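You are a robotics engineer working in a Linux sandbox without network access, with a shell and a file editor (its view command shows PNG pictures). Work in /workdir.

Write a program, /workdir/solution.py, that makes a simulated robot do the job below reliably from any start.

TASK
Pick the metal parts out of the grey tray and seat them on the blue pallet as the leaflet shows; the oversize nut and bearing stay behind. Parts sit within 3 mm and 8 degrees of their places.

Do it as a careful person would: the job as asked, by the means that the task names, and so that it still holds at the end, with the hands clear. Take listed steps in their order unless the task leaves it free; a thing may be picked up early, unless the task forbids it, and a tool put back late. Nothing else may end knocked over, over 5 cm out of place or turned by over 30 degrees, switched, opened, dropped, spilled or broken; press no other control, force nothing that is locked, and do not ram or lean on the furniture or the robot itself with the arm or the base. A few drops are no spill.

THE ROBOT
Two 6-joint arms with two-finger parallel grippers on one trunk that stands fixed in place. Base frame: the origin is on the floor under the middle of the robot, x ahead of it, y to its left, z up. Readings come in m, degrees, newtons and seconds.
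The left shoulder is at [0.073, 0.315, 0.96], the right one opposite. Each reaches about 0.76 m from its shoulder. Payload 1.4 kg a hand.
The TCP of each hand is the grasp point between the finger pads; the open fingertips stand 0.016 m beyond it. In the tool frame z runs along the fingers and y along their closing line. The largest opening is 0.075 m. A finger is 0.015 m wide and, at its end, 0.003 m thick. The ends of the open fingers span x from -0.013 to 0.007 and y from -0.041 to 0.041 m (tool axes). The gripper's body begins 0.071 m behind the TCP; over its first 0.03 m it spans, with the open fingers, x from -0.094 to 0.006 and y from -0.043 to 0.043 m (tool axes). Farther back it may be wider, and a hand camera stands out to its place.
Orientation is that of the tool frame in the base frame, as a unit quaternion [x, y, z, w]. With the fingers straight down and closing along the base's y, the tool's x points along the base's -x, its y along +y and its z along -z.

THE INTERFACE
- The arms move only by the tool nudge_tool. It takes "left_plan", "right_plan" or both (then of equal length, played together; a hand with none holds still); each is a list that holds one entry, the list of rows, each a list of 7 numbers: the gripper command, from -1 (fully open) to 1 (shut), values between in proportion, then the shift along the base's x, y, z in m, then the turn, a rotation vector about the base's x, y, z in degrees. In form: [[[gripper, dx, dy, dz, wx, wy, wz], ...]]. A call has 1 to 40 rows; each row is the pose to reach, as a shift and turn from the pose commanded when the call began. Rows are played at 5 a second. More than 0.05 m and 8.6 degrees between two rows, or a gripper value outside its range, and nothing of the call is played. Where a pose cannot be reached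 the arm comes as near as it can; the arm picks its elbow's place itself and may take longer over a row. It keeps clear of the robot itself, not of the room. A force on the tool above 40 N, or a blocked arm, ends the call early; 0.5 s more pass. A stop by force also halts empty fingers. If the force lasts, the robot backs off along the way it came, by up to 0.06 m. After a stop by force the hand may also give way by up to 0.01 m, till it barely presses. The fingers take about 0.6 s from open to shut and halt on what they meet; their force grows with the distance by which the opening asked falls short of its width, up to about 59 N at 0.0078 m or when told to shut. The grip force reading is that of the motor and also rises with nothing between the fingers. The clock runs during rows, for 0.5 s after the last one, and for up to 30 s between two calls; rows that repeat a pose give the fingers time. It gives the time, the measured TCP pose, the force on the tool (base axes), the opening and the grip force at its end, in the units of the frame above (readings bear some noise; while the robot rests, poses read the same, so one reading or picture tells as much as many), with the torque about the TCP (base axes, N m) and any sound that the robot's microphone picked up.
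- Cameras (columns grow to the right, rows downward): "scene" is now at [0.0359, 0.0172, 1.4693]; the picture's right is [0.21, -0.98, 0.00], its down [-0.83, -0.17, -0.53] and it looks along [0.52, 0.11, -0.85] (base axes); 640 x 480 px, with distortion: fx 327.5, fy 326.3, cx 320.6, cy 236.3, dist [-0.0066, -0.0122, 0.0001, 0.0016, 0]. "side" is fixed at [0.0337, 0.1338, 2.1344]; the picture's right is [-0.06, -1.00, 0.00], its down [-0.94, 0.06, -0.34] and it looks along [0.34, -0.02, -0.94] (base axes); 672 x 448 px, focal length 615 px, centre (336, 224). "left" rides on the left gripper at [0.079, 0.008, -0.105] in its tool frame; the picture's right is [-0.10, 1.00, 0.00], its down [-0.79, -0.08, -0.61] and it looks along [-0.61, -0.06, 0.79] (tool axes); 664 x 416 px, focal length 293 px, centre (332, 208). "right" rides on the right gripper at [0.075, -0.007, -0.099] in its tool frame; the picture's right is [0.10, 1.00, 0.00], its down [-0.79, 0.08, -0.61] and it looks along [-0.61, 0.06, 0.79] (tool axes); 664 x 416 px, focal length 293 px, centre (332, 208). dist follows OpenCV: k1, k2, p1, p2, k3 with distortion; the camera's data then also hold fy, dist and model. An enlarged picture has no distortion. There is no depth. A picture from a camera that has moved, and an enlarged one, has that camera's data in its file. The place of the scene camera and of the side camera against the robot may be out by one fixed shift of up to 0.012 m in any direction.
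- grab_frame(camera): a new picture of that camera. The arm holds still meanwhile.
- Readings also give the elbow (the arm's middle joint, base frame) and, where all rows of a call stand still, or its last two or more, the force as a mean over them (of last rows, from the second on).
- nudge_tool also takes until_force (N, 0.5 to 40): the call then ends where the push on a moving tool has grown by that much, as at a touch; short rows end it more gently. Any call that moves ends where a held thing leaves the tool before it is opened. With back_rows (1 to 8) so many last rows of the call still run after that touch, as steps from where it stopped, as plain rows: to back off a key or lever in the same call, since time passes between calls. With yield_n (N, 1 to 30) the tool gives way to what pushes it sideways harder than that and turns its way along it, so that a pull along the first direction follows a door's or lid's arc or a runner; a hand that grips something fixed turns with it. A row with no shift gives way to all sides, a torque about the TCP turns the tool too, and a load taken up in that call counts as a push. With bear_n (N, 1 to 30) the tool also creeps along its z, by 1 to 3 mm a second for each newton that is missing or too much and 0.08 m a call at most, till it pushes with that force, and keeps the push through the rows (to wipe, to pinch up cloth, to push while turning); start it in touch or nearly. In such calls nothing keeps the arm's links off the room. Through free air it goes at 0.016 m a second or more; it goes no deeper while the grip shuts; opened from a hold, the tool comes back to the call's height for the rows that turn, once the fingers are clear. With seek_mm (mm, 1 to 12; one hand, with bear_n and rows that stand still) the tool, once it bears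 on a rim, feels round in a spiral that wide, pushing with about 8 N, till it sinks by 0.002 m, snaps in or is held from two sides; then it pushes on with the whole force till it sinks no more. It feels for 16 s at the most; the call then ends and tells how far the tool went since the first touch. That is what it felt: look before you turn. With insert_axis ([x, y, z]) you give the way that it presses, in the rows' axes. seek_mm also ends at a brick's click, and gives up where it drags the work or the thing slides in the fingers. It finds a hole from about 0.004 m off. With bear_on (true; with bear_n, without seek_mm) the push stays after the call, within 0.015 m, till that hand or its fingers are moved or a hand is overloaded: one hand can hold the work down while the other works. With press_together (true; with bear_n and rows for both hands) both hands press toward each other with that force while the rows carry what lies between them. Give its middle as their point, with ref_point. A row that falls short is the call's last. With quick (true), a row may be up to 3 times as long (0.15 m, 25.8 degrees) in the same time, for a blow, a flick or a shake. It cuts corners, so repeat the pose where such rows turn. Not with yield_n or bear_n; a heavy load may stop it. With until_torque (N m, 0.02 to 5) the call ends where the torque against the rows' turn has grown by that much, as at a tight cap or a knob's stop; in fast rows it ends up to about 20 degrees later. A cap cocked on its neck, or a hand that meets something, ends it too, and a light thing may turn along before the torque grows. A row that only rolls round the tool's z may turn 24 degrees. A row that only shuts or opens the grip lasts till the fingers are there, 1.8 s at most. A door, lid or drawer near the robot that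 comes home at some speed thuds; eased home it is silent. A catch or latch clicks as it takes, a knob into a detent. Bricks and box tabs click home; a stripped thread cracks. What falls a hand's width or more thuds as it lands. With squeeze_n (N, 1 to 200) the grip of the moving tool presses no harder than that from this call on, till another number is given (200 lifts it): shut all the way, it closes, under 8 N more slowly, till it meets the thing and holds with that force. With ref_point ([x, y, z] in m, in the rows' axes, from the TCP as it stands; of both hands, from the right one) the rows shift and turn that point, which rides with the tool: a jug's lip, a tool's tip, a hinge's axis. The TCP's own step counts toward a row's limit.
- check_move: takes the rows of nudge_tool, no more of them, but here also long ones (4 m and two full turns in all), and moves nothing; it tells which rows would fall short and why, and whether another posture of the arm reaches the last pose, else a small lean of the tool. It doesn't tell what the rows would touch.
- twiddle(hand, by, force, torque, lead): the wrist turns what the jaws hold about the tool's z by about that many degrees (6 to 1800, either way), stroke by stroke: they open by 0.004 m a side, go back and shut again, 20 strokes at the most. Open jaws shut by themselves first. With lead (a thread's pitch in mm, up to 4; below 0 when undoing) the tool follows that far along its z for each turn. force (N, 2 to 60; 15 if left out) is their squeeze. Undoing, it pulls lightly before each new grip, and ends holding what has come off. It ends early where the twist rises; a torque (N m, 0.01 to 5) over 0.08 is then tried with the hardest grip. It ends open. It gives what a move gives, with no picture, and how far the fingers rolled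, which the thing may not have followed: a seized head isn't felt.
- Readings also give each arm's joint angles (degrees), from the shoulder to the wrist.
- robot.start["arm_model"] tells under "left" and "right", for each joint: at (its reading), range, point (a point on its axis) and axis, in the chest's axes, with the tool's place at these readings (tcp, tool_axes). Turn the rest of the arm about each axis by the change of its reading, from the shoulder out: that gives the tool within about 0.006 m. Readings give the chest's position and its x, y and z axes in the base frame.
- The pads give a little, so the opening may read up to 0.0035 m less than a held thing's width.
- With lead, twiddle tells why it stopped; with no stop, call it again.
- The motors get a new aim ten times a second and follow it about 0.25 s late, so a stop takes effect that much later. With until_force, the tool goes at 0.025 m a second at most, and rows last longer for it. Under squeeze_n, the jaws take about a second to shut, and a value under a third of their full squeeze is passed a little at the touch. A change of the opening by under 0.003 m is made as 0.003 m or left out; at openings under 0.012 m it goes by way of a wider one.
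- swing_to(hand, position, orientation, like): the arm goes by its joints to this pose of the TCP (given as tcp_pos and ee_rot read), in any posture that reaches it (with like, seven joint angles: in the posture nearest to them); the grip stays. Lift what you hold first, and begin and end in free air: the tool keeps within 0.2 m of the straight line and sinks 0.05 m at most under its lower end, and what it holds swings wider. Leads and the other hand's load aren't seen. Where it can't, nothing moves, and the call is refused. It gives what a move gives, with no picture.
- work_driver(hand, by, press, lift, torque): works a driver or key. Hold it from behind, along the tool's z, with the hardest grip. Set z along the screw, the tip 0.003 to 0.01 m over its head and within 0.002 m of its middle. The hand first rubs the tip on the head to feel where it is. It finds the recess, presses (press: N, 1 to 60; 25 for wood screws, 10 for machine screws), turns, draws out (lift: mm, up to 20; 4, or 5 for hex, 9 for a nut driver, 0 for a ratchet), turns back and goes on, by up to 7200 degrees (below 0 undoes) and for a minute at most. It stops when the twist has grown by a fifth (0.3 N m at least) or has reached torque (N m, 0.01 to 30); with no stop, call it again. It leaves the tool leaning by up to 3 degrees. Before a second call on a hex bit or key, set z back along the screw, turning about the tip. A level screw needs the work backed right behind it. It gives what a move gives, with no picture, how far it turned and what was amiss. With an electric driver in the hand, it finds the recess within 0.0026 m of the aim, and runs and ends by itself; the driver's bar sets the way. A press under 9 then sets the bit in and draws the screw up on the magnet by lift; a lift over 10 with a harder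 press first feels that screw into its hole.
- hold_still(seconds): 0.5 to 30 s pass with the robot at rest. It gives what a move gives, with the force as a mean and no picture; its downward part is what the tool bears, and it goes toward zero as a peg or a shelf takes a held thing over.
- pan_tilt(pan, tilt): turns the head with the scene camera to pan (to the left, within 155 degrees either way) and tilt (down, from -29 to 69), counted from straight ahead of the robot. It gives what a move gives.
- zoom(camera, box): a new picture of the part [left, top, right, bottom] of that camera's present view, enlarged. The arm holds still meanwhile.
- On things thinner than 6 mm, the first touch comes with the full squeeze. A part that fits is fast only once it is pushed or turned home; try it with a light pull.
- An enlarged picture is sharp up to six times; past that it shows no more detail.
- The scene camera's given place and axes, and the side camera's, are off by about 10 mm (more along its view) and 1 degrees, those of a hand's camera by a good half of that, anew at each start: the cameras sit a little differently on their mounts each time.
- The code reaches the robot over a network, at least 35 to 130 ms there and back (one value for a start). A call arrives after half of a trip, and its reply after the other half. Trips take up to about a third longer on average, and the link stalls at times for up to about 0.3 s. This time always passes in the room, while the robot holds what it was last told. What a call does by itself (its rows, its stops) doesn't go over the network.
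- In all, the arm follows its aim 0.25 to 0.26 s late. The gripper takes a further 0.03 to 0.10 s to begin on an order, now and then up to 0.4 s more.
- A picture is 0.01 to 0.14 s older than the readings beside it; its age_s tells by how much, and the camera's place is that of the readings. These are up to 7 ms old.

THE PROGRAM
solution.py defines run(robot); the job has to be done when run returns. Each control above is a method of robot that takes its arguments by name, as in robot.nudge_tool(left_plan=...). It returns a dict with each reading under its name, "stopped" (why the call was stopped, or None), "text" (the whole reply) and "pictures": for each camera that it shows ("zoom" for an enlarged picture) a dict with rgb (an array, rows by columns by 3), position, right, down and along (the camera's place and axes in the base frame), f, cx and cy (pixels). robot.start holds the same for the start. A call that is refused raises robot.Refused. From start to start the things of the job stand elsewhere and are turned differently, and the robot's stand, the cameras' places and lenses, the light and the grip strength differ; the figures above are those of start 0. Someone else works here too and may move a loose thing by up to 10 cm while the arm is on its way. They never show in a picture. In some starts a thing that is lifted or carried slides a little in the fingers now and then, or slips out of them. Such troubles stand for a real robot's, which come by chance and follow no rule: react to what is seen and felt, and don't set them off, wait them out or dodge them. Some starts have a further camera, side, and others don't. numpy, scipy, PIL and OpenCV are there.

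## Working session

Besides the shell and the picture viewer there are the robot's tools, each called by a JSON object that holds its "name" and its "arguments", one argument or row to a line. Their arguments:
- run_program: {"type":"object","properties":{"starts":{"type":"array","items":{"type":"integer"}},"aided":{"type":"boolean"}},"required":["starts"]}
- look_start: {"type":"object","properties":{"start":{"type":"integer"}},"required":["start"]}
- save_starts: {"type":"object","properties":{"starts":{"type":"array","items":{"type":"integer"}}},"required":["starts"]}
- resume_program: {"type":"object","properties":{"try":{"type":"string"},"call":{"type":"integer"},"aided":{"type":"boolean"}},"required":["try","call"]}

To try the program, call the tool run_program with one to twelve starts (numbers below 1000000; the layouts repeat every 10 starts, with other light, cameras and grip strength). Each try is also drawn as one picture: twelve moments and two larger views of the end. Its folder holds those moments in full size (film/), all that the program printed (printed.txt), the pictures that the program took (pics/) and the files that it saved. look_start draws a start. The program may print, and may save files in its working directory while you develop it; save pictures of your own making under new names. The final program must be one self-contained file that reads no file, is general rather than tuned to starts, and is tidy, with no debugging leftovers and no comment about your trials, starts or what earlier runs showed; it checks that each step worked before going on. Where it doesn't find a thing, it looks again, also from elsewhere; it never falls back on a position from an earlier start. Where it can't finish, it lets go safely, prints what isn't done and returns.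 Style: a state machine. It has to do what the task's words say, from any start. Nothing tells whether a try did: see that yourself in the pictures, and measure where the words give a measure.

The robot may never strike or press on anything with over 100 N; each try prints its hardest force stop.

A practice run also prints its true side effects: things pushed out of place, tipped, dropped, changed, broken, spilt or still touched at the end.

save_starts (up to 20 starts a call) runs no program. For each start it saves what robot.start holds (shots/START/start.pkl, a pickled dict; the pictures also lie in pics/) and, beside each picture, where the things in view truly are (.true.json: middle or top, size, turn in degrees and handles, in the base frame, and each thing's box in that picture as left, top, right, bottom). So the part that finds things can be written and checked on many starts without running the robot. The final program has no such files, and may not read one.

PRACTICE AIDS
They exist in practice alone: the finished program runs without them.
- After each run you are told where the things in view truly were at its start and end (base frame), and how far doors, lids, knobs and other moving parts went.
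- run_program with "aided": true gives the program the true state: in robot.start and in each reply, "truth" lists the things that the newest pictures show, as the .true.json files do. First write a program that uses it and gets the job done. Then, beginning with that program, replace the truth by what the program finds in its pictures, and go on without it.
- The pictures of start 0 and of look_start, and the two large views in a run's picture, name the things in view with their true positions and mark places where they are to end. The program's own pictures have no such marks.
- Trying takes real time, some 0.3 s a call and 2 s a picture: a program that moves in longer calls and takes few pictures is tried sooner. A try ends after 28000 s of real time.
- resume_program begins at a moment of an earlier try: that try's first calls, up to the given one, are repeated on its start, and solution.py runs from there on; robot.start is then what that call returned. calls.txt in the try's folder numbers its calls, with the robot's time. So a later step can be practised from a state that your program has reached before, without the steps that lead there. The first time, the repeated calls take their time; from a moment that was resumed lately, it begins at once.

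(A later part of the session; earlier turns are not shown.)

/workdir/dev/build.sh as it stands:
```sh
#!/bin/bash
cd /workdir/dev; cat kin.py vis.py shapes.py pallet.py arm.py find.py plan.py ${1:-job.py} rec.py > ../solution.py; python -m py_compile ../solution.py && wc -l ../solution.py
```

View /workdir/runs/054_start171/film.png

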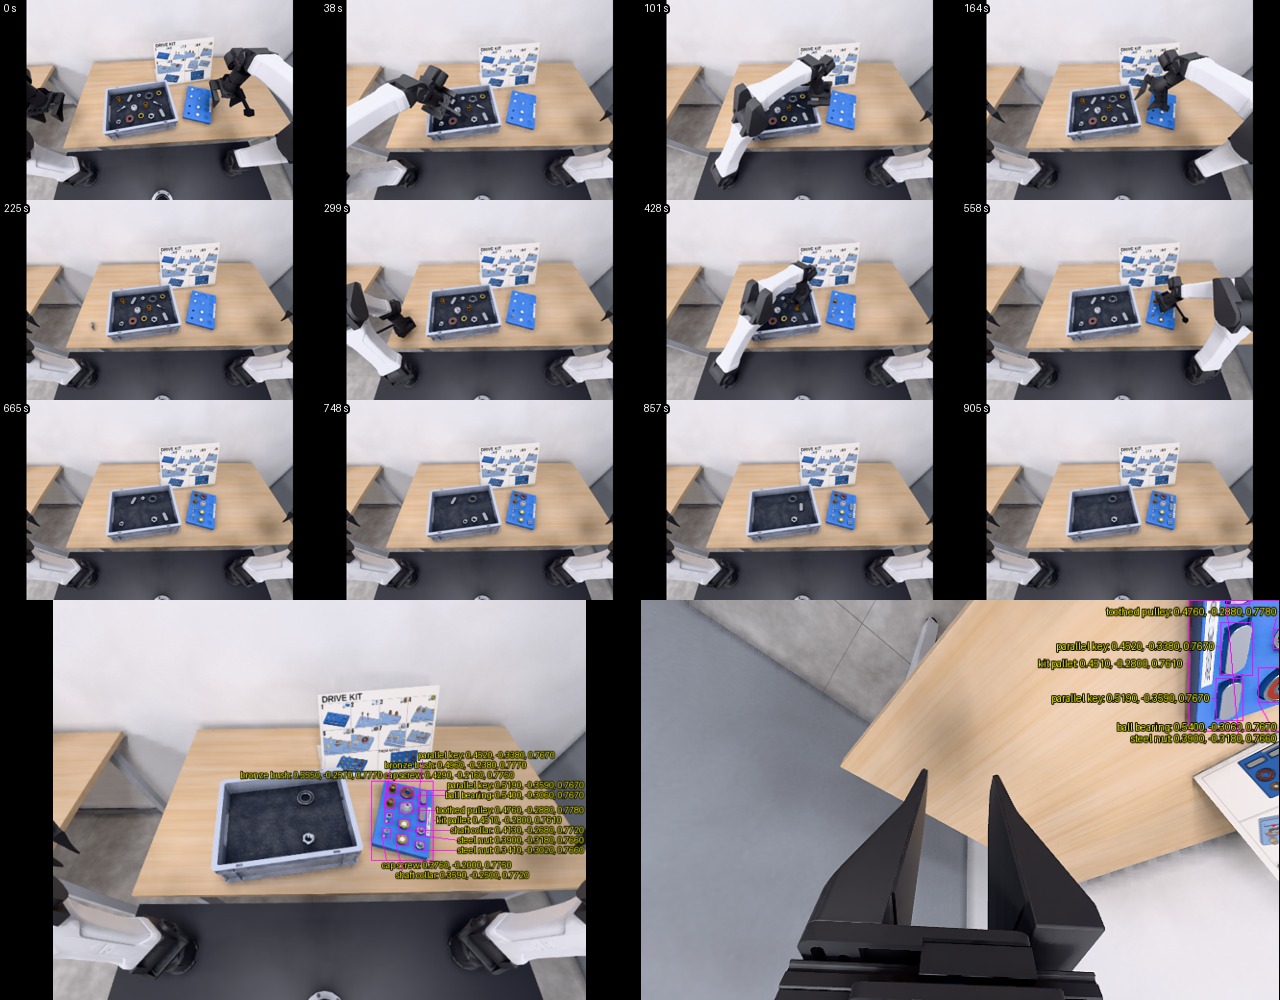

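```bash
cd /workdir/runs/054_start171; awk '$2>150 && $2<345' calls.txt | awk '{printf "%s:%s:%s ", $1,$2,substr($4,1,1)}'; echo; tail -3 calls.txt; cat printed.txt; ls; cd /workdir/dev; cat arm.py
```

```text
62:152.4:n 63:157.2:n 64:157.3:g 65:164.3:n 66:165.7:n 67:165.8:g 68:174.2:n 69:177.0:n 70:177.1:g 71:179.1:n 72:186.2:n 73:189.6:n 74:190.6:n 75:191.4:s 76:191.5:g 77:191.6:z 78:191.9:z 79:199.4:n 80:200.6:n 81:200.7:g 82:201.8:z 83:204.1:n 84:205.3:n 85:206.8:n 86:208.3:n 87:212.3:n 88:213.9:n 89:214.0:g 90:215.9:n 91:217.2:n 92:218.0:n 93:219.2:n 94:220.6:n 95:223.6:n 96:224.4:s 97:224.5:g 98:224.6:z 99:224.9:z 100:225.8:z 101:229.5:n 102:229.6:g 103:230.1:z 104:232.7:n 105:233.9:n 106:235.3:n 107:237.6:n 108:245.0:n 109:246.6:n 110:246.7:z 111:246.9:g 112:248.7:n 113:248.8:z 114:249.0:g 115:250.7:n 116:252.3:n 117:254.1:n 118:254.9:n 119:256.1:n 120:257.6:n 121:259.9:n 122:267.7:n 123:268.6:s 124:268.7:g 125:268.8:z 126:269.1:z 127:276.9:n 128:279.8:n 129:279.9:g 130:281.0:z 131:283.2:n 132:284.5:n 133:285.9:n 134:288.2:n 135:292.8:n 136:294.6:n 137:294.7:g 138:296.6:n 139:297.9:n 140:298.7:n 141:299.9:n 142:301.3:n 143:306.2:n 144:307.0:s 145:307.1:g 146:307.3:z 147:307.5:z 148:308.4:z 149:313.1:n 150:313.2:g 151:313.5:z 152:315.8:n 153:317.2:n 154:318.4:n 155:319.9:n 156:322.7:n 157:331.2:n 158:333.2:n 159:333.3:z 160:333.4:g 161:335.2:n 162:335.3:z 163:335.5:g 164:337.3:n 165:338.9:n 166:340.3:n 167:342.0:n 168:343.6:n 
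504 904.2 s grab_frame
505 904.3 s zoom
506 904.8 s zoom
All twelve parts are seated.
calls.txt
film
film.png
pics
printed.txt
solution.py

# ---------------------------------------------------------------- the arms

TIP = np.array([0.005, 0.0, 0.016])  # the fingertips' corner that the hand's camera sees, in the tool's frame
FULL_OPENING = 0.075
PARK = np.array([-52, 2, 92, 80, 90, 0]) * DEG
FRICTION = np.array([0.28, 0.74, 0.48, 0.42, 0.36, 0.3]) * DEG  # how far each joint trails its command
STRETCHED = 50 * DEG  # with a straighter elbow than this, the arm swings on after a move
PLAY = np.array([0.05, 0.1, 0.1, 0.1, 0.1, 0.1]) * DEG  # the least change that counts as a motion
ERROR_SPREAD = np.repeat([0.04, 0.02, 0.025, 0.02, 0.012], [6, 4, 3, 2, 3])  # see Arm.adopt


def finger_back(z):
    """The tool's x of a finger's slanted edge at the tool's z."""
    return np.interp(z, [-0.054, -0.04, -0.019, 0.016], [-0.094, -0.054, -0.03, -0.005])


def finger_thickness(z):
    return np.interp(z, [-0.049, -0.011, 0.016], [0.022, 0.007, 0.003])


def loads(q):
    """Stand-ins for gravity's torque on the joints."""
    _, lean, elbow, bend, roll, _ = np.moveaxis(q, -1, 0)
    upper, fore, pitch = np.sin(lean), np.sin(lean + elbow - FORE_SKEW), lean + elbow + bend - math.pi
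    hand, none = -np.sin(pitch) * np.sin(roll), 0 * lean
    return np.stack([none, upper + 0.8 * fore + 0.25 * hand - 1.3, fore + 0.3 * hand - 0.95, hand,
                     np.cos(roll) * np.cos(pitch), none], -1)


def eased(count):
    part = np.arange(1, count + 1) / count
    return part * part * (3 - 2 * part) if count > 3 else part


def enlarged(link, camera, lens, points, most):
    """A picture of that camera, enlarged round these points as far as they allow; lens is a whole view of it."""
    if points is not None:
        pixels = np.clip(lens.pixels(points), 0, lens.size)
        half = lens.size / 2 * max(1 / most, (np.ptp(pixels, axis=0) / lens.size).max())
        if half[0] < 0.45 * lens.size[0]:
            middle = np.clip((pixels.min(0) + pixels.max(0)) / 2, half, lens.size - half)
            box = np.r_[middle - half, middle + half].round(1).tolist()
            return View(link.call("zoom", camera=camera, box=box)["pictures"]["zoom"])
    return View(link.call("grab_frame", camera=camera)["pictures"][camera])


class Arm:
    """One arm: its readings, what is known of their errors, its camera and its motion."""

    def __init__(self, link, hand):
        self.link, self.hand = link, hand
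        self.read(link.robot.start)
        self.command, self.way, self.grip = self.q, np.zeros(6), -1.0
        self.unsure = self.stopped = False
        self.lens = View(link.robot.start["pictures"][hand])
        self.mount = inv(forward(hand, self.q)) @ self.lens.frame
        self.sightings, self.offset = [], np.zeros(3)
        self.adopt(np.zeros(len(ERROR_SPREAD)))

    def read(self, reply):
        q = np.radians(np.delete(reply[self.hand + "_joint angles"], 2))
        places = forward(self.hand, q + np.r_[np.zeros((1, 6)), 1e-5 * np.eye(6)])[:, :3, 3]
        slope, miss = (places[1:] - places[0]).T / 1e-5, reply[self.hand + "_tcp_pos"] - places[0]
        self.q = q + slope.T @ np.linalg.solve(slope @ slope.T + 0.02 * np.eye(3), miss)
        self.opening = reply[self.hand + "_gripper_width"]

    def adopt(self, errors):
        """Takes on these errors: the joints' offsets and sag, the base's shift and tilt, and the hand's twist."""
        self.errors, foot = errors, shoulder(self.hand)
        self.base = pose(rot([*errors[13:15], 0]), foot + errors[10:13]) @ pose(shift=-foot)
        self.twist = pose(rot(errors[15:]), TIP) @ pose(shift=-TIP)

    def drift(self, q):
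        return self.errors[:6] + np.r_[0, self.errors[6:10], 0] * loads(q)

    def tool(self, q=None):
        """Where the tool truly is at these readings."""
        q = self.q if q is None else q
        return self.base @ forward(self.hand, q + self.drift(q)) @ self.twist

    def solve(self, tools, margin=0.03):
        """The readings at which the tool truly has these poses; not a number where it cannot."""
        bent = inverse(self.hand, inv(self.base) @ tools @ inv(self.twist))
        q = bent - self.drift(bent - self.drift(bent))
        fine = within_range(q, margin) & within_range(inverse(self.hand, pose(shift=-self.offset) @ tools), margin)
        return np.where((fine & ~cramped(self.hand, q, 0.4 * margin))[..., None], q, np.nan)

    def learn(self, known, view, fit):
        """Refits the arm's errors to all its sightings of known things; gives how far off this one still seems."""
        noise = 4 * fit.covariance + hinged(inv(fit.frame) @ self.tool(), [0.7 * MM] * 3 + [0.003] * 3)
        self.sightings.append((self.q, self.mount @ inv(view.frame) @ fit.frame, known,
                               np.linalg.inv(np.linalg.cholesky(noise))))
        qs, seen, knowns, weights = (np.array(column) for column in zip(*self.sightings))

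        def misses(errors):
            self.adopt(errors)
            steps = step_between(self.tool(qs) @ seen, knowns)
            return np.r_[(weights @ steps[..., None]).ravel(), errors / ERROR_SPREAD]

        self.adopt(least_squares(misses, self.errors, x_scale=0.01, loss="soft_l1", f_scale=3).x)
        self.offset = (self.tool(qs) - forward(self.hand, qs))[:, :3, 3].mean(0)
        return self.tool() @ seen[-1] @ inv(known)

    def look(self, points=None, most=6.0):
        """A picture of the hand's camera: all of it, or enlarged round these points."""
        tool, opening = self.tool(), self.opening
        self.lens.frame = tool @ self.mount
        view = enlarged(self.link, self.hand, self.lens, points, most)
        view.frame, view.hides = self.lens.frame, lambda places: self.hides(apply(inv(tool), places), opening)
        return view

    def hides(self, points, opening):
        """Which points, given in the tool's frame, the fingers or the gripper's body hide from the camera."""
        eye, half, margin = self.mount[:3, 3], opening / 2, 1.2 * MM
        run = points - eye

        def crossing(axis, level):
            part = (level - eye[axis]) / np.where(np.abs(run[..., axis]) < 1e-9, 1e-9, run[..., axis])
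            return (part > 0) & (part < 1), np.moveaxis(eye + part[..., None] * run, -1, 0)

        met, (x, y, z) = crossing(0, 0.007)
        finger = (z < TIP[2] + margin) & (np.abs(y) > half - margin) & (np.abs(y) < half + finger_thickness(z) + margin)
        hidden = met & (finger | (z < -0.055))
        for side in (-1, 1):
            met, (x, y, z) = crossing(1, side * (half - 0.4 * MM))
            hidden |= met & (z < TIP[2] + margin) & (x < 0.007 + margin) & (x > finger_back(z) - margin)
        return hidden

    def send(self, commands):
        """Plays joint commands as rows of tool poses; tells whether all were played."""
        steps, last = [], self.command
        for q in commands:
            gap = step_between(forward(self.hand, last), forward(self.hand, q))
            count = int(max(length(gap[:3]) / 0.044, length(gap[3:]) / 0.135)) + 1
            steps += list(np.linspace(last, q, count + 1)[1:])
            last = q
        while steps:
            origin, tools = forward(self.hand, self.command), forward(self.hand, np.array(steps[:40]))
            turns = np.degrees(rotvec(tools[:, :3, :3] @ origin[:3, :3].T))
            count = np.argmax(np.r_[length(turns) > 150, True])
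            rows = np.c_[[self.grip] * len(tools), tools[:, :3, 3] - origin[:3, 3], turns][:count]
            reply = self.link.call("nudge_tool", **{self.hand + "_plan": [rows.tolist()]})
            self.stopped = bool(reply["stopped"])
            if self.stopped or "out of reach" in reply["text"]:
                self.command, self.way, self.unsure = self.q, np.zeros(6), True
                return False
            self.command, steps = steps[count - 1], steps[count:]
        return True

    def follow(self, path):
        """Moves through joint readings, leading each joint by its friction; tells whether it was not stopped."""
        commands, last = [], self.q
        for q in path:
            moving = np.abs(q - last) > PLAY
            self.way, last = np.where(moving, np.sign(q - last), self.way), np.where(moving, q, last)
            commands.append(q + self.way * FRICTION)
        return self.send(commands + commands[-1:] * (4 if last[2] < STRETCHED else 0))

    def settle(self, q):
        """Commands joint angles outright: rows are relative, so after one fell short the command is not known."""
        tool = forward(self.hand, q)
        try:
            reply = self.link.call("swing_to", hand=self.hand, position=tool[:3, 3].tolist(),
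                                   orientation=Rotation.from_matrix(tool[:3, :3]).as_quat().tolist(),
                                   like=np.insert(np.degrees(q), 2, 0).tolist())
        except self.link.robot.Refused:
            return
        self.unsure = bool(reply["stopped"])
        self.command, self.way = self.q if self.unsure else q, np.zeros(6)

    def swing(self, *stops):
        """Moves by the joints through free air to each of these readings; tells whether it came near them all."""
        for stop in stops:
            gap = step_between(forward(self.hand, self.q), forward(self.hand, stop))
            rows = max(length(gap[:3]), length(gap[3:]) / 3.2, np.abs(stop - self.q).max() / 3.7) / 0.029
            self.follow(self.q + np.outer(eased(int(rows) + 2), stop - self.q))
            if self.stopped:
                return False
            if self.unsure or np.abs(stop - self.q).max() > 2.5 * DEG:
                if DEBUG: log('SETTLE', self.unsure, (stop - self.q) / DEG)
                self.settle(stop)
            if np.abs(stop - self.q).max() > 3.5 * DEG:
                return False
        return True

    def glide(self, *tools, pace=0.012):
        """Moves the tool in straight lines through these poses; tells whether it could."""
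        path, last = [], self.tool()
        for tool in tools:
            gap = step_between(last, tool)
            parts = eased(int(max(length(gap[:3]), length(gap[3:]) / 5) / pace) + 2)
            path.append(self.solve(moved(last, np.outer(parts, gap)), 0.0))
            last = tool
        path = np.concatenate(path)
        return not np.isnan(path[-1, 0]) and self.follow(path[~np.isnan(path[:, 0])])

    def alight(self, tool, rise, across, along):
        """Comes down on a pose from rise above it, anew while it misses by more than across or, in height, along.

        Gives the pose that it aimed at in the end, or None if something is in the way.
        """
        aim = tool
        for attempt in range(5):
            if not self.glide(raised(aim, 0.01 if attempt else rise), aim):
                return None
            if (self.tool() - aim)[2, 3] > 6 * MM:
                self.glide(aim)
            miss = (self.tool() - tool)[:3, 3]
            if DEBUG: log('miss', miss * 1e3)
            if length(miss) > 9 * MM:
                return None
            if length(miss[:2]) < across and abs(miss[2]) < along:
                break
            aim = pose(shift=-0.45 * miss) @ aim
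        return aim

    def aim_opening(self, opening):
        """Sets the opening that the next rows ask for."""
        self.grip = float(np.clip(1 - 2 * opening / FULL_OPENING, -1, 1))

    def aimed_opening(self):
        return (1 - self.grip) / 2 * FULL_OPENING

    def set_opening(self, opening):
        self.aim_opening(opening)
        return self.send([self.command] * 2)

    def find_fingertips(self):
        """Places the camera on the tool by the open fingertips: the tops of what darkens when the fingers open."""
        self.set_opening(0.01)
        shut = self.look(apply(self.tool(), TIP + corners([0.012, 0.05, 0.012])))
        self.set_opening(FULL_OPENING)
        opened = self.look(apply(self.tool(), TIP + corners([0.012, 0.05, 0.012])))
        before, after = (view.smooth(1.0).sum(-1) for view in (shut, opened))
        before = before * np.median(after[:40] / (before[:40] + 1e-4))
        dark = cv2.morphologyEx((after < 0.55 * before).astype(np.uint8), cv2.MORPH_OPEN, np.ones((3, 3), np.uint8))
        count, labels, stats, _ = cv2.connectedComponentsWithStats(dark)
        if count < 3:
            return False
        pixels = []
        for label in 1 + np.argsort(-stats[1:, cv2.CC_STAT_AREA])[:2]:
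            rows, columns = np.nonzero(labels == label)
            pixels.append([columns[rows <= rows.min() + opened.focal[0] / 130].mean(), rows.min() - 0.5])
        rays = unit(opened.rays(sorted(pixels))) @ self.mount[:3, :3].T
        tips = TIP + np.outer([-1, 1], Y) * (self.opening / 2 + 1.5 * MM)
        across = np.eye(3) - rays[:, :, None] * rays[:, None, :]
        place = np.linalg.solve(across.sum(0), (across @ tips[:, :, None]).sum(0))[:, 0]
        if length(across[0] @ (tips[0] - place)) > 1.5 * MM or length(place - self.mount[:3, 3]) > 0.035:
            return False
        self.mount = pose(self.mount[:3, :3], place)
        return True


class Head:
    """The scene camera; trim is the turn that levels it."""

    def __init__(self, link):
        self.link, self.trim = link, np.eye(4)
        self.whole, self.closeups = None, []

    def turn(self, pan, tilt):
        self.link.call("pan_tilt", pan=pan, tilt=tilt)
        self.whole = None

    def level(self, frame):
        """Turns the picture of the room about the camera until that frame stands upright; gives the frame."""
        before = self.whole.frame
        self.whole.frame = turned(before, onto(frame[:3, 2], Z))
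        self.trim = self.trim @ inv(before) @ self.whole.frame
        return self.whole.frame @ inv(before) @ frame

    def look(self, points=None, most=6.0):
        view = enlarged(self.link, "scene", self.whole, points, most)
        view.frame = view.frame @ self.trim
        if points is None:
            self.whole, self.closeups = view, []
        return view

    def closeup(self, centre, radius=0.045):
        """The sharpest picture round a point, taken anew unless one since the last whole picture shows it."""
        points = centre + corners([radius, radius, 0.01])
        for view in self.closeups:
            if view.holds(view.pixels(points)).all():
                return view
        self.closeups.append(self.look(points))
        return self.closeups[-1]


class Link:
    """The robot's calls, with the arms' readings kept up to date."""

    def __init__(self, robot):
        self.robot = robot
        self.arms = [Arm(self, hand) for hand in SIDE]
        self.head = Head(self)

    def call(self, name, **arguments):
        reply = getattr(self.robot, name)(**arguments)
        if "left_tcp_pos" in reply:
            for arm in self.arms:
                arm.read(reply)
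        return reply
```

```bash
cd /workdir/dev; ./build.sh; grep -n "^DROP\|^FORCE_FAR" ../solution.py; cat odd.sh judge.py
```

```text
2402 ../solution.py
2378:DROP=0
2380:FORCE_FAR=False
#!/bin/bash
cd /workdir/dev; python judge.py "$1_*" | grep -v 'OK \[\] \[\] All' | cut -c1-170
for r in ../runs/$1_*; do echo "== ${r##*/}: $(grep -E 'stopped|reach|sound|LOST|ROUTE|FAULT|NONE|search|swept|sits|still|let_go|look_round|make_room|locate|on top' $r/log.txt | tr -s ' ' | cut -c1-60 | tr '\n' ';')" | cut -c1-700
python lg.py ${r##*/} | grep -E ' i-?[0-9]+ w-?[0-9]+ i|T\.[0-3]|H\.[0-4]|P\.[0-5]|g0\.0|m\[[^]]*[0-9][0-9]' | sed -E 's/\|SETTLE[^|]*\|//g' | cut -c1-230; done
import pickle,sys,glob,numpy as np
SEATS=[('screw',-96,54,.7755),('screw',-40,54,.7755),('bush',30,54,.7775),('bush',92,54,.7775),('collar',-96,0,.772),('collar',-40,0,.772),('pulley',26,0,.778),('ball bearing',92,2,.767),('steel nut',-98,-54,.7665),('steel nut',-46,-54,.7665),('key',18,-54,.767),('key',88,-54,.767)]
for f in sorted(glob.glob('/workdir/runs/%s/rec.pkl'%sys.argv[1])):
    R=pickle.load(open(f,'rb')); T=[l[2]['truth'] for l in R['log'] if l[2].get('truth') and l[0]=='grab_frame' and l[1]['camera']=='scene']
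    if not T: continue
    first,last=T[0],T[-1]; P=[t for t in last if 'pallet' in t['name']]
    if not P: print(f,'no pallet'); continue
    P=P[0]; a=np.radians(P['yaw']+90+180); best=None
    for a in np.radians(P['yaw']+np.array([0,90,180,270])):
        Rm=np.array([[np.cos(a),-np.sin(a)],[np.sin(a),np.cos(a)]]); out=[]
        for n,x,y,z in SEATS:
            p=np.r_[P['centre'][:2]+Rm@[x/1e3,y/1e3],z]; c=[t for t in last if n in t['name']]
            t=min(c,key=lambda t:np.linalg.norm(t['centre']-p)) if c else None
            out.append((n,np.linalg.norm(t['centre']-p)*1e3 if t else 999,t['tilt'] if t else 0,(t['centre'][2]-z)*1e3 if t else 0))
        s=sum(min(o[1],30) for o in out)
        if best is None or s<best[0]: best=(s,out)
    bad=['%s %.0fmm z%+.0f t%d'%(o[0],o[1],o[3],o[2]) for o in best[1] if o[1]>2.6 or min(o[2],180-o[2] if o[0] in('collar','ball bearing','steel nut','key') else 999)>5]
    moved=['%s moved %.0f'%(t['name'],np.linalg.norm(np.subtract(t['centre'],u['centre']))*1e3) for t in first for u in last if t['name']==u['name'] and any(w in t['name'] for w in('pallet','tray','oversize','leaflet')) and np.linalg.norm(np.subtract(t['centre'],u['centre']))>.003]
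    print(f.split('/')[-2],'calls',len(R['log']),'OK' if not bad else 'BAD',bad,moved,open(f[:-7]+'printed.txt').read().strip().replace('\n',' ')[-130:])
```

{"name": "run_program", "arguments": {
  "starts": [171,183,184,185,186,187,188,189,190,191,192,193],
  "aided": true
}}

```text
start 171: the program ran to its end; ended at 904 s after 511 calls; force stops 0; side effects: none; picture: runs/055_start171/film.png
truly, at the start (base frame, m): kit pallet middle [0.451, -0.28, 0.761], turned -18.0 degrees; cap screw middle [0.405, 0.218, 0.812], turned 16.0 degrees; cap screw middle [0.431, -0.006, 0.812], turned -7.0 degrees; bronze bush middle [0.478, 0.241, 0.817], turned -83.0 degrees; bronze bush middle [0.426, 0.069, 0.817], turned -83.0 degrees; shaft collar middle [0.51, -0.017, 0.811], turned 117.0 degrees; shaft collar middle [0.352, 0.095, 0.811], turned -8.0 degrees; toothed pulley middle [0.411, 0.139, 0.817], turned -83.0 degrees; ball bearing middle [0.337, 0.16, 0.811], turned -83.0 degrees; steel nut middle [0.499, 0.113, 0.811], turned -69.0 degrees; steel nut middle [0.323, 0.223, 0.811], turned -42.0 degrees; parallel key middle [0.481, 0.171, 0.81], turned -21.0 degrees; parallel key middle [0.364, -0.028, 0.81], turned 21.0 degrees; oversize nut middle [0.346, 0.036, 0.813], turned -63.0 degrees; oversize bearing middle [0.493, 0.047, 0.811], turned -83.0 degrees; grey picking tray middle [0.413, 0.104, 0.799], turned 7.0 degrees
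truly, at the end (base frame, m): kit pallet middle [0.451, -0.28, 0.761], turned -18.0 degrees; cap screw middle [0.429, -0.217, 0.775], turned -6.0 degrees; cap screw middle [0.376, -0.199, 0.775], turned 1.0 degrees; bronze bush middle [0.555, -0.257, 0.777], turned -57.0 degrees; bronze bush middle [0.495, -0.238, 0.777], turned -76.0 degrees; shaft collar middle [0.413, -0.268, 0.772], turned 147.0 degrees; shaft collar middle [0.359, -0.251, 0.772], turned 5.0 degrees; toothed pulley middle [0.476, -0.288, 0.778], turned -138.0 degrees; ball bearing middle [0.539, -0.306, 0.767], turned -94.0 degrees; steel nut middle [0.391, -0.318, 0.766], turned 42.0 degrees; steel nut middle [0.341, -0.302, 0.766], turned -137.0 degrees; parallel key middle [0.518, -0.359, 0.767], turned -18.0 degrees; parallel key middle [0.451, -0.337, 0.767], turned -18.0 degrees
All twelve parts are seated.
real 907 cpu 107

start 183: the program ran to its end; ended at 842 s after 479 calls; force stops 0; side effects: none; picture: runs/055_start183/film.png
truly, at the start (base frame, m): kit pallet middle [0.433, -0.393, 0.761], turned 93.0 degrees; cap screw middle [0.474, 0.161, 0.812], turned 9.0 degrees; cap screw middle [0.472, -0.065, 0.812], turned -14.0 degrees; bronze bush middle [0.549, 0.174, 0.817], turned -90.0 degrees; bronze bush middle [0.477, 0.01, 0.817], turned -90.0 degrees; shaft collar middle [0.549, -0.086, 0.811], turned 110.0 degrees; shaft collar middle [0.406, 0.045, 0.811], turned -15.0 degrees; toothed pulley middle [0.47, 0.082, 0.817], turned -90.0 degrees; ball bearing middle [0.4, 0.111, 0.811], turned -90.0 degrees; steel nut middle [0.554, 0.044, 0.811], turned -76.0 degrees; steel nut middle [0.393, 0.175, 0.811], turned -49.0 degrees; parallel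 key middle [0.544, 0.104, 0.81], turned -28.0 degrees; parallel key middle [0.403, -0.079, 0.81], turned 14.0 degrees; oversize nut middle [0.393, -0.013, 0.813], turned -70.0 degrees; oversize bearing middle [0.541, -0.02, 0.811], turned -90.0 degrees; grey picking tray middle [0.468, 0.046, 0.799], turned 0.0 degrees
truly, at the end (base frame, m): kit pallet middle [0.433, -0.393, 0.761], turned 93.0 degrees; cap screw middle [0.385, -0.491, 0.775], turned 75.0 degrees; cap screw middle [0.382, -0.435, 0.775], turned 21.0 degrees; bronze bush middle [0.374, -0.304, 0.777], turned 144.0 degrees; bronze bush middle [0.377, -0.366, 0.777], turned 115.0 degrees; shaft collar middle [0.435, -0.432, 0.772], turned -77.0 degrees; shaft collar middle [0.438, -0.489, 0.772], turned -30.0 degrees; toothed pulley middle [0.431, -0.367, 0.778], turned -158.0 degrees; ball bearing middle [0.426, -0.301, 0.767], turned 14.0 degrees; steel nut middle [0.493, -0.488, 0.766], turned -87.0 degrees; steel nut middle [0.49, -0.436, 0.766], turned -146.0 degrees; parallel key middle [0.482, -0.301, 0.767], turned -86.0 degrees; parallel key middle [0.487, -0.372, 0.767], turned -87.0 degrees
All twelve parts are seated.
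real 840 cpu 95

start 184: the program ran to its end; ended at 1159 s after 642 calls; force stops 0; side effects: none; picture: runs/055_start184/film.png
truly, at the start (base frame, m): kit pallet middle [0.517, -0.282, 0.761], turned 170.0 degrees; cap screw middle [0.533, 0.283, 0.812], turned 4.0 degrees; cap screw middle [0.513, 0.058, 0.812], turned -18.0 degrees; bronze bush middle [0.609, 0.29, 0.817], turned -94.0 degrees; bronze bush middle [0.523, 0.132, 0.817], turned -94.0 degrees; shaft collar middle [0.588, 0.031, 0.811], turned 106.0 degrees; shaft collar middle [0.456, 0.173, 0.811], turned -19.0 degrees; toothed pulley middle [0.522, 0.204, 0.817], turned -94.0 degrees; ball bearing middle [0.455, 0.239, 0.811], turned -94.0 degrees; steel nut middle [0.603, 0.16, 0.811], turned -80.0 degrees; steel nut middle [0.453, 0.303, 0.811], turned -53.0 degrees; parallel key middle [0.598, 0.221, 0.81], turned -32.0 degrees; parallel key middle [0.443, 0.049, 0.81], turned 10.0 degrees; oversize nut middle [0.438, 0.116, 0.813], turned -74.0 degrees; oversize bearing middle [0.585, 0.097, 0.811], turned -94.0 degrees; grey picking tray middle [0.518, 0.168, 0.799], turned -4.0 degrees
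truly, at the end (base frame, m): kit pallet middle [0.517, -0.282, 0.761], turned 170.0 degrees; cap screw middle [0.603, -0.351, 0.775], turned 78.0 degrees; cap screw middle [0.547, -0.342, 0.775], turned 46.0 degrees; bronze bush middle [0.417, -0.32, 0.777], turned -144.0 degrees; bronze bush middle [0.478, -0.33, 0.777], turned -146.0 degrees; shaft collar middle [0.556, -0.288, 0.772], turned 160.0 degrees; shaft collar middle [0.612, -0.298, 0.772], turned -84.0 degrees; toothed pulley middle [0.492, -0.278, 0.778], turned -134.0 degrees; ball bearing middle [0.425, -0.268, 0.767], turned -173.0 degrees; steel nut middle [0.572, -0.236, 0.766], turned -70.0 degrees; steel nut middle [0.623, -0.245, 0.766], turned -9.0 degrees; parallel key middle [0.44, -0.214, 0.767], turned -9.0 degrees; parallel key middle [0.509, -0.226, 0.767], turned -10.0 degrees
All twelve parts are seated.
real 1120 cpu 127

start 185: the program ran to its end; ended at 1475 s after 925 calls; force stops 0; side effects: none; picture: runs/055_start185/film.png
truly, at the start (base frame, m): kit pallet middle [0.419, -0.241, 0.761], turned -160.0 degrees; cap screw middle [0.374, 0.344, 0.812], turned 10.0 degrees; cap screw middle [0.375, 0.118, 0.812], turned -13.0 degrees; bronze bush middle [0.448, 0.359, 0.817], turned -89.0 degrees; bronze bush middle [0.378, 0.193, 0.817], turned -89.0 degrees; shaft collar middle [0.452, 0.099, 0.811], turned 111.0 degrees; shaft collar middle [0.307, 0.228, 0.811], turned -14.0 degrees; toothed pulley middle [0.37, 0.265, 0.817], turned -89.0 degrees; ball bearing middle [0.3, 0.294, 0.811], turned -89.0 degrees; steel nut middle [0.455, 0.229, 0.811], turned -75.0 degrees; steel nut middle [0.292, 0.357, 0.811], turned -48.0 degrees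; parallel key middle [0.444, 0.289, 0.81], turned -27.0 degrees; parallel key middle [0.306, 0.104, 0.81], turned 15.0 degrees; oversize nut middle [0.295, 0.169, 0.813], turned -69.0 degrees; oversize bearing middle [0.443, 0.165, 0.811], turned -89.0 degrees; grey picking tray middle [0.369, 0.229, 0.799], turned 1.0 degrees
truly, at the end (base frame, m): kit pallet middle [0.419, -0.241, 0.761], turned -160.0 degrees; cap screw middle [0.528, -0.258, 0.775], turned 61.0 degrees; cap screw middle [0.476, -0.277, 0.775], turned -23.0 degrees; bronze bush middle [0.352, -0.323, 0.777], turned -115.0 degrees; bronze bush middle [0.411, -0.302, 0.777], turned -127.0 degrees; shaft collar middle [0.509, -0.208, 0.772], turned 16.0 degrees; shaft collar middle [0.457, -0.227, 0.772], turned -98.0 degrees; toothed pulley middle [0.395, -0.25, 0.778], turned -158.0 degrees; ball bearing middle [0.334, -0.275, 0.767], turned -52.0 degrees; steel nut middle [0.444, -0.174, 0.766], turned -101.0 degrees; steel nut middle [0.493, -0.156, 0.766], turned -160.0 degrees; parallel key middle [0.318, -0.221, 0.767], turned 20.0 degrees; parallel key middle [0.384, -0.197, 0.767], turned 20.0 degrees; grey picking tray middle [0.369, 0.229, 0.799], turned 1.0 degrees; oversize nut middle [0.295, 0.17, 0.813], turned -69.0 degrees
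All twelve parts are seated.
real 1512 cpu 205

start 186: the program ran to its end; ended at 1046 s after 580 calls; force stops 0; side effects: none; picture: runs/055_start186/film.png
truly, at the start (base frame, m): kit pallet middle [0.506, -0.187, 0.761], turned -23.0 degrees; cap screw middle [0.479, 0.346, 0.812], turned 15.0 degrees; cap screw middle [0.502, 0.122, 0.812], turned -8.0 degrees; bronze bush middle [0.553, 0.368, 0.817], turned -83.0 degrees; bronze bush middle [0.499, 0.196, 0.817], turned -83.0 degrees; shaft collar middle [0.581, 0.11, 0.811], turned 117.0 degrees; shaft collar middle [0.425, 0.224, 0.811], turned -8.0 degrees; toothed pulley middle [0.484, 0.267, 0.817], turned -83.0 degrees; ball bearing middle [0.411, 0.289, 0.811], turned -83.0 degrees; steel nut middle [0.572, 0.239, 0.811], turned -69.0 degrees; steel nut middle [0.397, 0.352, 0.811], turned -42.0 degrees; parallel key middle [0.555, 0.298, 0.81], turned -21.0 degrees; parallel key middle [0.435, 0.1, 0.81], turned 21.0 degrees; oversize nut middle [0.418, 0.165, 0.813], turned -63.0 degrees; oversize bearing middle [0.566, 0.174, 0.811], turned -83.0 degrees; grey picking tray middle [0.486, 0.231, 0.799], turned 7.0 degrees
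truly, at the end (base frame, m): kit pallet middle [0.506, -0.187, 0.761], turned -23.0 degrees; cap screw middle [0.491, -0.122, 0.775], turned 108.0 degrees; cap screw middle [0.44, -0.1, 0.775], turned 12.0 degrees; bronze bush middle [0.612, -0.174, 0.777], turned -151.0 degrees; bronze bush middle [0.555, -0.149, 0.777], turned -158.0 degrees; shaft collar middle [0.418, -0.149, 0.772], turned 130.0 degrees; shaft collar middle [0.469, -0.171, 0.772], turned 63.0 degrees; toothed pulley middle [0.53, -0.198, 0.778], turned -70.0 degrees; ball bearing middle [0.592, -0.221, 0.767], turned -93.0 degrees; steel nut middle [0.395, -0.199, 0.766], turned -143.0 degrees; steel nut middle [0.443, -0.219, 0.766], turned 157.0 degrees; parallel key middle [0.566, -0.271, 0.767], turned -23.0 degrees; parallel key middle [0.501, -0.244, 0.767], turned -23.0 degrees
All twelve parts are seated.
real 1069 cpu 128

start 187: the program ran to its end; ended at 888 s after 480 calls; force stops 0; side effects: none; picture: runs/055_start187/film.png
truly, at the start (base frame, m): kit pallet middle [0.433, -0.335, 0.761], turned -11.0 degrees; cap screw middle [0.47, 0.166, 0.812], turned 6.0 degrees; cap screw middle [0.458, -0.06, 0.812], turned -16.0 degrees; bronze bush middle [0.546, 0.176, 0.817], turned -92.0 degrees; bronze bush middle [0.466, 0.015, 0.817], turned -92.0 degrees; shaft collar middle [0.535, -0.084, 0.811], turned 108.0 degrees; shaft collar middle [0.397, 0.053, 0.811], turned -17.0 degrees; toothed pulley middle [0.462, 0.087, 0.817], turned -92.0 degrees; ball bearing middle [0.393, 0.119, 0.811], turned -92.0 degrees; steel nut middle [0.545, 0.046, 0.811], turned -78.0 degrees; steel nut middle [0.39, 0.183, 0.811], turned -51.0 degrees;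 parallel key middle [0.537, 0.106, 0.81], turned -30.0 degrees; parallel key middle [0.389, -0.071, 0.81], turned 12.0 degrees; oversize nut middle [0.381, -0.004, 0.813], turned -72.0 degrees; oversize bearing middle [0.529, -0.017, 0.811], turned -92.0 degrees; grey picking tray middle [0.459, 0.051, 0.799], turned -2.0 degrees
truly, at the end (base frame, m): kit pallet middle [0.433, -0.335, 0.761], turned -11.0 degrees; cap screw middle [0.349, -0.264, 0.775], turned -28.0 degrees; cap screw middle [0.404, -0.274, 0.775], turned -8.0 degrees; bronze bush middle [0.534, -0.299, 0.777], turned 130.0 degrees; bronze bush middle [0.472, -0.288, 0.777], turned 129.0 degrees; shaft collar middle [0.393, -0.326, 0.772], turned -78.0 degrees; shaft collar middle [0.338, -0.317, 0.772], turned -123.0 degrees; toothed pulley middle [0.458, -0.34, 0.778], turned -157.0 degrees; ball bearing middle [0.523, -0.35, 0.767], turned -90.0 degrees; steel nut middle [0.326, -0.369, 0.766], turned 169.0 degrees; steel nut middle [0.378, -0.379, 0.766], turned -131.0 degrees; parallel key middle [0.509, -0.405, 0.767], turned -11.0 degrees; parallel key middle [0.44, -0.392, 0.767], turned -11.0 degrees
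All twelve parts are seated.
real 903 cpu 102

start 188: the program ran to its end; ended at 977 s after 596 calls; force stops 1, the hardest at 40 N; side effects: none; picture: runs/055_start188/film.png
truly, at the start (base frame, m): kit pallet middle [0.459, -0.278, 0.761], turned 152.0 degrees; cap screw middle [0.448, 0.31, 0.812], turned 9.0 degrees; cap screw middle [0.447, 0.084, 0.812], turned -14.0 degrees; bronze bush middle [0.523, 0.324, 0.817], turned -89.0 degrees; bronze bush middle [0.451, 0.159, 0.817], turned -89.0 degrees; shaft collar middle [0.524, 0.064, 0.811], turned 111.0 degrees; shaft collar middle [0.381, 0.195, 0.811], turned -14.0 degrees; toothed pulley middle [0.444, 0.231, 0.817], turned -89.0 degrees; ball bearing middle [0.374, 0.26, 0.811], turned -89.0 degrees; steel nut middle [0.529, 0.194, 0.811], turned -75.0 degrees; steel nut middle [0.367, 0.324, 0.811], turned -48.0 degrees; parallel key middle [0.518, 0.254, 0.81], turned -27.0 degrees; parallel key middle [0.378, 0.071, 0.81], turned 15.0 degrees; oversize nut middle [0.367, 0.136, 0.813], turned -69.0 degrees; oversize bearing middle [0.515, 0.13, 0.811], turned -89.0 degrees; grey picking tray middle [0.443, 0.195, 0.799], turned 1.0 degrees
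truly, at the end (base frame, m): kit pallet middle [0.459, -0.278, 0.761], turned 152.0 degrees; cap screw middle [0.519, -0.371, 0.775], turned 88.0 degrees; cap screw middle [0.469, -0.344, 0.775], turned 66.0 degrees; bronze bush middle [0.352, -0.283, 0.777], turned -94.0 degrees; bronze bush middle [0.407, -0.312, 0.777], turned -147.0 degrees; shaft collar middle [0.494, -0.298, 0.772], turned 19.0 degrees; shaft collar middle [0.544, -0.323, 0.772], turned -40.0 degrees; toothed pulley middle [0.436, -0.266, 0.778], turned -53.0 degrees; ball bearing middle [0.377, -0.237, 0.767], turned -92.0 degrees; steel nut middle [0.525, -0.252, 0.766], turned 32.0 degrees; steel nut middle [0.571, -0.277, 0.766], turned 32.0 degrees; parallel key middle [0.407, -0.19, 0.767], turned -28.0 degrees; parallel key middle [0.467, -0.222, 0.767], turned -28.0 degrees; oversize nut middle [0.367, 0.136, 0.813], turned -69.0 degrees; grey picking tray middle [0.443, 0.195, 0.799], turned 1.0 degrees
All twelve parts are seated.
real 1056 cpu 121

start 189: the program ran to its end; ended at 958 s after 541 calls; force stops 0; side effects: none; picture: runs/055_start189/film.png
truly, at the start (base frame, m): kit pallet middle [0.432, -0.32, 0.761], turned 145.0 degrees; cap screw middle [0.43, 0.218, 0.812], turned 6.0 degrees; cap screw middle [0.417, -0.008, 0.812], turned -17.0 degrees; bronze bush middle [0.505, 0.228, 0.817], turned -92.0 degrees; bronze bush middle [0.425, 0.067, 0.817], turned -92.0 degrees; shaft collar middle [0.493, -0.032, 0.811], turned 108.0 degrees; shaft collar middle [0.357, 0.106, 0.811], turned -17.0 degrees; toothed pulley middle [0.422, 0.139, 0.817], turned -92.0 degrees; ball bearing middle [0.353, 0.172, 0.811], turned -92.0 degrees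; steel nut middle [0.504, 0.098, 0.811], turned -78.0 degrees; steel nut middle [0.35, 0.236, 0.811], turned -51.0 degrees; parallel key middle [0.497, 0.158, 0.81], turned -30.0 degrees; parallel key middle [0.348, -0.018, 0.81], turned 12.0 degrees; oversize nut middle [0.34, 0.048, 0.813], turned -72.0 degrees; oversize bearing middle [0.488, 0.034, 0.811], turned -92.0 degrees; grey picking tray middle [0.418, 0.103, 0.799], turned -2.0 degrees
truly, at the end (base frame, m): kit pallet middle [0.432, -0.32, 0.761], turned 145.0 degrees; cap screw middle [0.434, -0.387, 0.775], turned 80.0 degrees; cap screw middle [0.48, -0.419, 0.775], turned -31.0 degrees; bronze bush middle [0.325, -0.311, 0.777], turned -123.0 degrees; bronze bush middle [0.376, -0.347, 0.777], turned -80.0 degrees; shaft collar middle [0.464, -0.343, 0.772], turned -12.0 degrees; shaft collar middle [0.51, -0.375, 0.772], turned -47.0 degrees; toothed pulley middle [0.411, -0.305, 0.778], turned -150.0 degrees; ball bearing middle [0.355, -0.269, 0.767], turned -151.0 degrees; steel nut middle [0.543, -0.331, 0.766], turned -95.0 degrees; steel nut middle [0.5, -0.302, 0.766], turned -35.0 degrees; parallel key middle [0.389, -0.225, 0.767], turned -36.0 degrees; parallel key middle [0.448, -0.265, 0.767], turned -35.0 degrees
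All twelve parts are seated.
real 988 cpu 104

start 190: the program ran to its end; ended at 1004 s after 567 calls; force stops 1, the hardest at 40 N; side effects: none; picture: runs/055_start190/film.png
truly, at the start (base frame, m): kit pallet middle [0.513, -0.117, 0.761], turned -43.0 degrees; cap screw middle [0.521, 0.417, 0.812], turned 16.0 degrees; cap screw middle [0.548, 0.193, 0.812], turned -7.0 degrees; bronze bush middle [0.594, 0.44, 0.817], turned -82.0 degrees; bronze bush middle [0.543, 0.267, 0.817], turned -82.0 degrees; shaft collar middle [0.627, 0.182, 0.811], turned 118.0 degrees; shaft collar middle [0.469, 0.294, 0.811], turned -7.0 degrees; toothed pulley middle [0.527, 0.338, 0.817], turned -82.0 degrees; ball bearing middle [0.454, 0.358, 0.811], turned -82.0 degrees; steel nut middle [0.615, 0.312, 0.811], turned -68.0 degrees; steel nut middle [0.439, 0.421, 0.811], turned -41.0 degrees; parallel key middle [0.597, 0.37, 0.81], turned -20.0 degrees; parallel key middle [0.481, 0.17, 0.81], turned 22.0 degrees; oversize nut middle [0.462, 0.234, 0.813], turned -62.0 degrees; grey picking tray middle [0.53, 0.302, 0.799], turned 8.0 degrees
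truly, at the end (base frame, m): kit pallet middle [0.513, -0.117, 0.761], turned -43.0 degrees; cap screw middle [0.52, -0.05, 0.775], turned 42.0 degrees; cap screw middle [0.48, -0.012, 0.775], turned 20.0 degrees; bronze bush middle [0.617, -0.14, 0.777], turned -148.0 degrees; bronze bush middle [0.572, -0.097, 0.777], turned -178.0 degrees; shaft collar middle [0.484, -0.089, 0.772], turned 152.0 degrees; shaft collar middle [0.443, -0.051, 0.772], turned 136.0 degrees; toothed pulley middle [0.531, -0.134, 0.778], turned -106.0 degrees; ball bearing middle [0.581, -0.178, 0.767], turned -69.0 degrees; steel nut middle [0.442, -0.125, 0.766], turned -103.0 degrees; steel nut middle [0.405, -0.089, 0.766], turned -163.0 degrees; parallel key middle [0.539, -0.216, 0.767], turned -44.0 degrees; parallel key middle [0.489, -0.169, 0.767], turned -43.0 degrees; oversize nut middle [0.462, 0.234, 0.813], turned -62.0 degrees; grey picking tray middle [0.53, 0.302, 0.799], turned 8.0 degrees
All twelve parts are seated.
real 1005 cpu 115

start 191: the program ran to its end; ended at 946 s after 523 calls; force stops 0; side effects: none; picture: runs/055_start191/film.png
truly, at the start (base frame, m): kit pallet middle [0.451, -0.28, 0.761], turned -18.0 degrees; cap screw middle [0.405, 0.218, 0.812], turned 16.0 degrees; cap screw middle [0.431, -0.006, 0.812], turned -7.0 degrees; bronze bush middle [0.478, 0.241, 0.817], turned -82.0 degrees; bronze bush middle [0.426, 0.068, 0.817], turned -82.0 degrees; shaft collar middle [0.51, -0.017, 0.811], turned 118.0 degrees; shaft collar middle [0.352, 0.095, 0.811], turned -7.0 degrees; toothed pulley middle [0.411, 0.139, 0.817], turned -82.0 degrees; ball bearing middle [0.337, 0.16, 0.811], turned -82.0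 degrees; steel nut middle [0.499, 0.112, 0.811], turned -68.0 degrees; steel nut middle [0.323, 0.222, 0.811], turned -41.0 degrees; parallel key middle [0.481, 0.171, 0.81], turned -20.0 degrees; parallel key middle [0.364, -0.029, 0.81], turned 22.0 degrees; oversize nut middle [0.346, 0.036, 0.813], turned -62.0 degrees; grey picking tray middle [0.413, 0.103, 0.799], turned 8.0 degrees; oversize bearing middle [0.493, 0.047, 0.811], turned -82.0 degrees
truly, at the end (base frame, m): kit pallet middle [0.451, -0.28, 0.761], turned -18.0 degrees; cap screw middle [0.429, -0.217, 0.775], turned -6.0 degrees; cap screw middle [0.376, -0.199, 0.775], turned 1.0 degrees; bronze bush middle [0.555, -0.257, 0.777], turned -39.0 degrees; bronze bush middle [0.496, -0.238, 0.777], turned -163.0 degrees; shaft collar middle [0.413, -0.268, 0.772], turned 150.0 degrees; shaft collar middle [0.359, -0.251, 0.772], turned 1.0 degrees; toothed pulley middle [0.476, -0.288, 0.778], turned -140.0 degrees; ball bearing middle [0.54, -0.306, 0.767], turned -97.0 degrees; steel nut middle [0.391, -0.317, 0.766], turned -138.0 degrees; steel nut middle [0.342, -0.301, 0.766], turned -138.0 degrees; parallel key middle [0.519, -0.359, 0.767], turned -18.0 degrees; parallel key middle [0.452, -0.337, 0.767], turned -18.0 degrees
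All twelve parts are seated.
real 944 cpu 109

start 192: the program ran to its end; ended at 1066 s after 594 calls; force stops 0; side effects: none; picture: runs/055_start192/film.png
truly, at the start (base frame, m): kit pallet middle [0.468, -0.264, 0.761], turned 64.0 degrees; cap screw middle [0.491, 0.262, 0.812], turned 9.0 degrees; cap screw middle [0.489, 0.036, 0.812], turned -14.0 degrees; bronze bush middle [0.566, 0.275, 0.817], turned -89.0 degrees; bronze bush middle [0.494, 0.111, 0.817], turned -89.0 degrees; shaft collar middle [0.567, 0.015, 0.811], turned 111.0 degrees; shaft collar middle [0.423, 0.146, 0.811], turned -14.0 degrees; toothed pulley middle [0.487, 0.183, 0.817], turned -89.0 degrees; ball bearing middle [0.417, 0.212, 0.811], turned -89.0 degrees; steel nut middle [0.571, 0.145, 0.811], turned -75.0 degrees; steel nut middle [0.41, 0.276, 0.811], turned -48.0 degrees; parallel key middle [0.561, 0.205, 0.81], turned -27.0 degrees; parallel key middle [0.421, 0.022, 0.81], turned 15.0 degrees; oversize nut middle [0.41, 0.088, 0.813], turned -69.0 degrees; oversize bearing middle [0.558, 0.081, 0.811], turned -89.0 degrees; grey picking tray middle [0.485, 0.147, 0.799], turned 1.0 degrees
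truly, at the end (base frame, m): kit pallet middle [0.468, -0.264, 0.761], turned 64.0 degrees; cap screw middle [0.378, -0.327, 0.775], turned 105.0 degrees; cap screw middle [0.402, -0.277, 0.775], turned -66.0 degrees; bronze bush middle [0.46, -0.158, 0.777], turned -111.0 degrees; bronze bush middle [0.433, -0.214, 0.777], turned -109.0 degrees; shaft collar middle [0.45, -0.3, 0.772], turned 88.0 degrees; shaft collar middle [0.427, -0.35, 0.772], turned -107.0 degrees; toothed pulley middle [0.479, -0.241, 0.778], turned 149.0 degrees; ball bearing middle [0.507, -0.181, 0.767], turned 107.0 degrees; steel nut middle [0.497, -0.328, 0.766], turned -176.0 degrees; steel nut middle [0.475, -0.376, 0.766], turned -116.0 degrees; parallel key middle [0.555, -0.208, 0.767], turned 64.0 degrees; parallel key middle [0.525, -0.272, 0.767], turned 64.0 degrees
All twelve parts are seated.
real 1083 cpu 132

start 193: the program ran to its end; ended at 950 s after 531 calls; force stops 1, the hardest at 40 N; side effects: none; picture: runs/055_start193/film.png
truly, at the start (base frame, m): kit pallet middle [0.433, -0.393, 0.761], turned 93.0 degrees; cap screw middle [0.474, 0.161, 0.812], turned 9.0 degrees; cap screw middle [0.472, -0.065, 0.812], turned -14.0 degrees; bronze bush middle [0.549, 0.174, 0.817], turned -90.0 degrees; bronze bush middle [0.477, 0.01, 0.817], turned -90.0 degrees; shaft collar middle [0.549, -0.086, 0.811], turned 110.0 degrees; shaft collar middle [0.406, 0.045, 0.811], turned -15.0 degrees; toothed pulley middle [0.47, 0.082, 0.817], turned -90.0 degrees; ball bearing middle [0.4, 0.111, 0.811], turned -90.0 degrees; steel nut middle [0.554, 0.044, 0.811], turned -76.0 degrees; steel nut middle [0.393, 0.175, 0.811], turned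 -49.0 degrees; parallel key middle [0.544, 0.104, 0.81], turned -28.0 degrees; parallel key middle [0.403, -0.079, 0.81], turned 14.0 degrees; oversize nut middle [0.393, -0.013, 0.813], turned -70.0 degrees; oversize bearing middle [0.541, -0.02, 0.811], turned -90.0 degrees; grey picking tray middle [0.468, 0.046, 0.799], turned 0.0 degrees
truly, at the end (base frame, m): kit pallet middle [0.433, -0.393, 0.761], turned 93.0 degrees; cap screw middle [0.385, -0.491, 0.775], turned 74.0 degrees; cap screw middle [0.382, -0.436, 0.775], turned 22.0 degrees; bronze bush middle [0.374, -0.304, 0.777], turned 37.0 degrees; bronze bush middle [0.378, -0.365, 0.777], turned 113.0 degrees; shaft collar middle [0.435, -0.432, 0.772], turned -80.0 degrees; shaft collar middle [0.438, -0.489, 0.772], turned -74.0 degrees; toothed pulley middle [0.432, -0.366, 0.778], turned -152.0 degrees; ball bearing middle [0.426, -0.302, 0.767], turned 12.0 degrees; steel nut middle [0.492, -0.488, 0.766], turned 153.0 degrees; steel nut middle [0.49, -0.436, 0.766], turned -87.0 degrees; parallel key middle [0.482, -0.302, 0.767], turned -87.0 degrees; parallel key middle [0.485, -0.373, 0.767], turned -87.0 degrees
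All twelve parts are seated.
real 994 cpu 108
```

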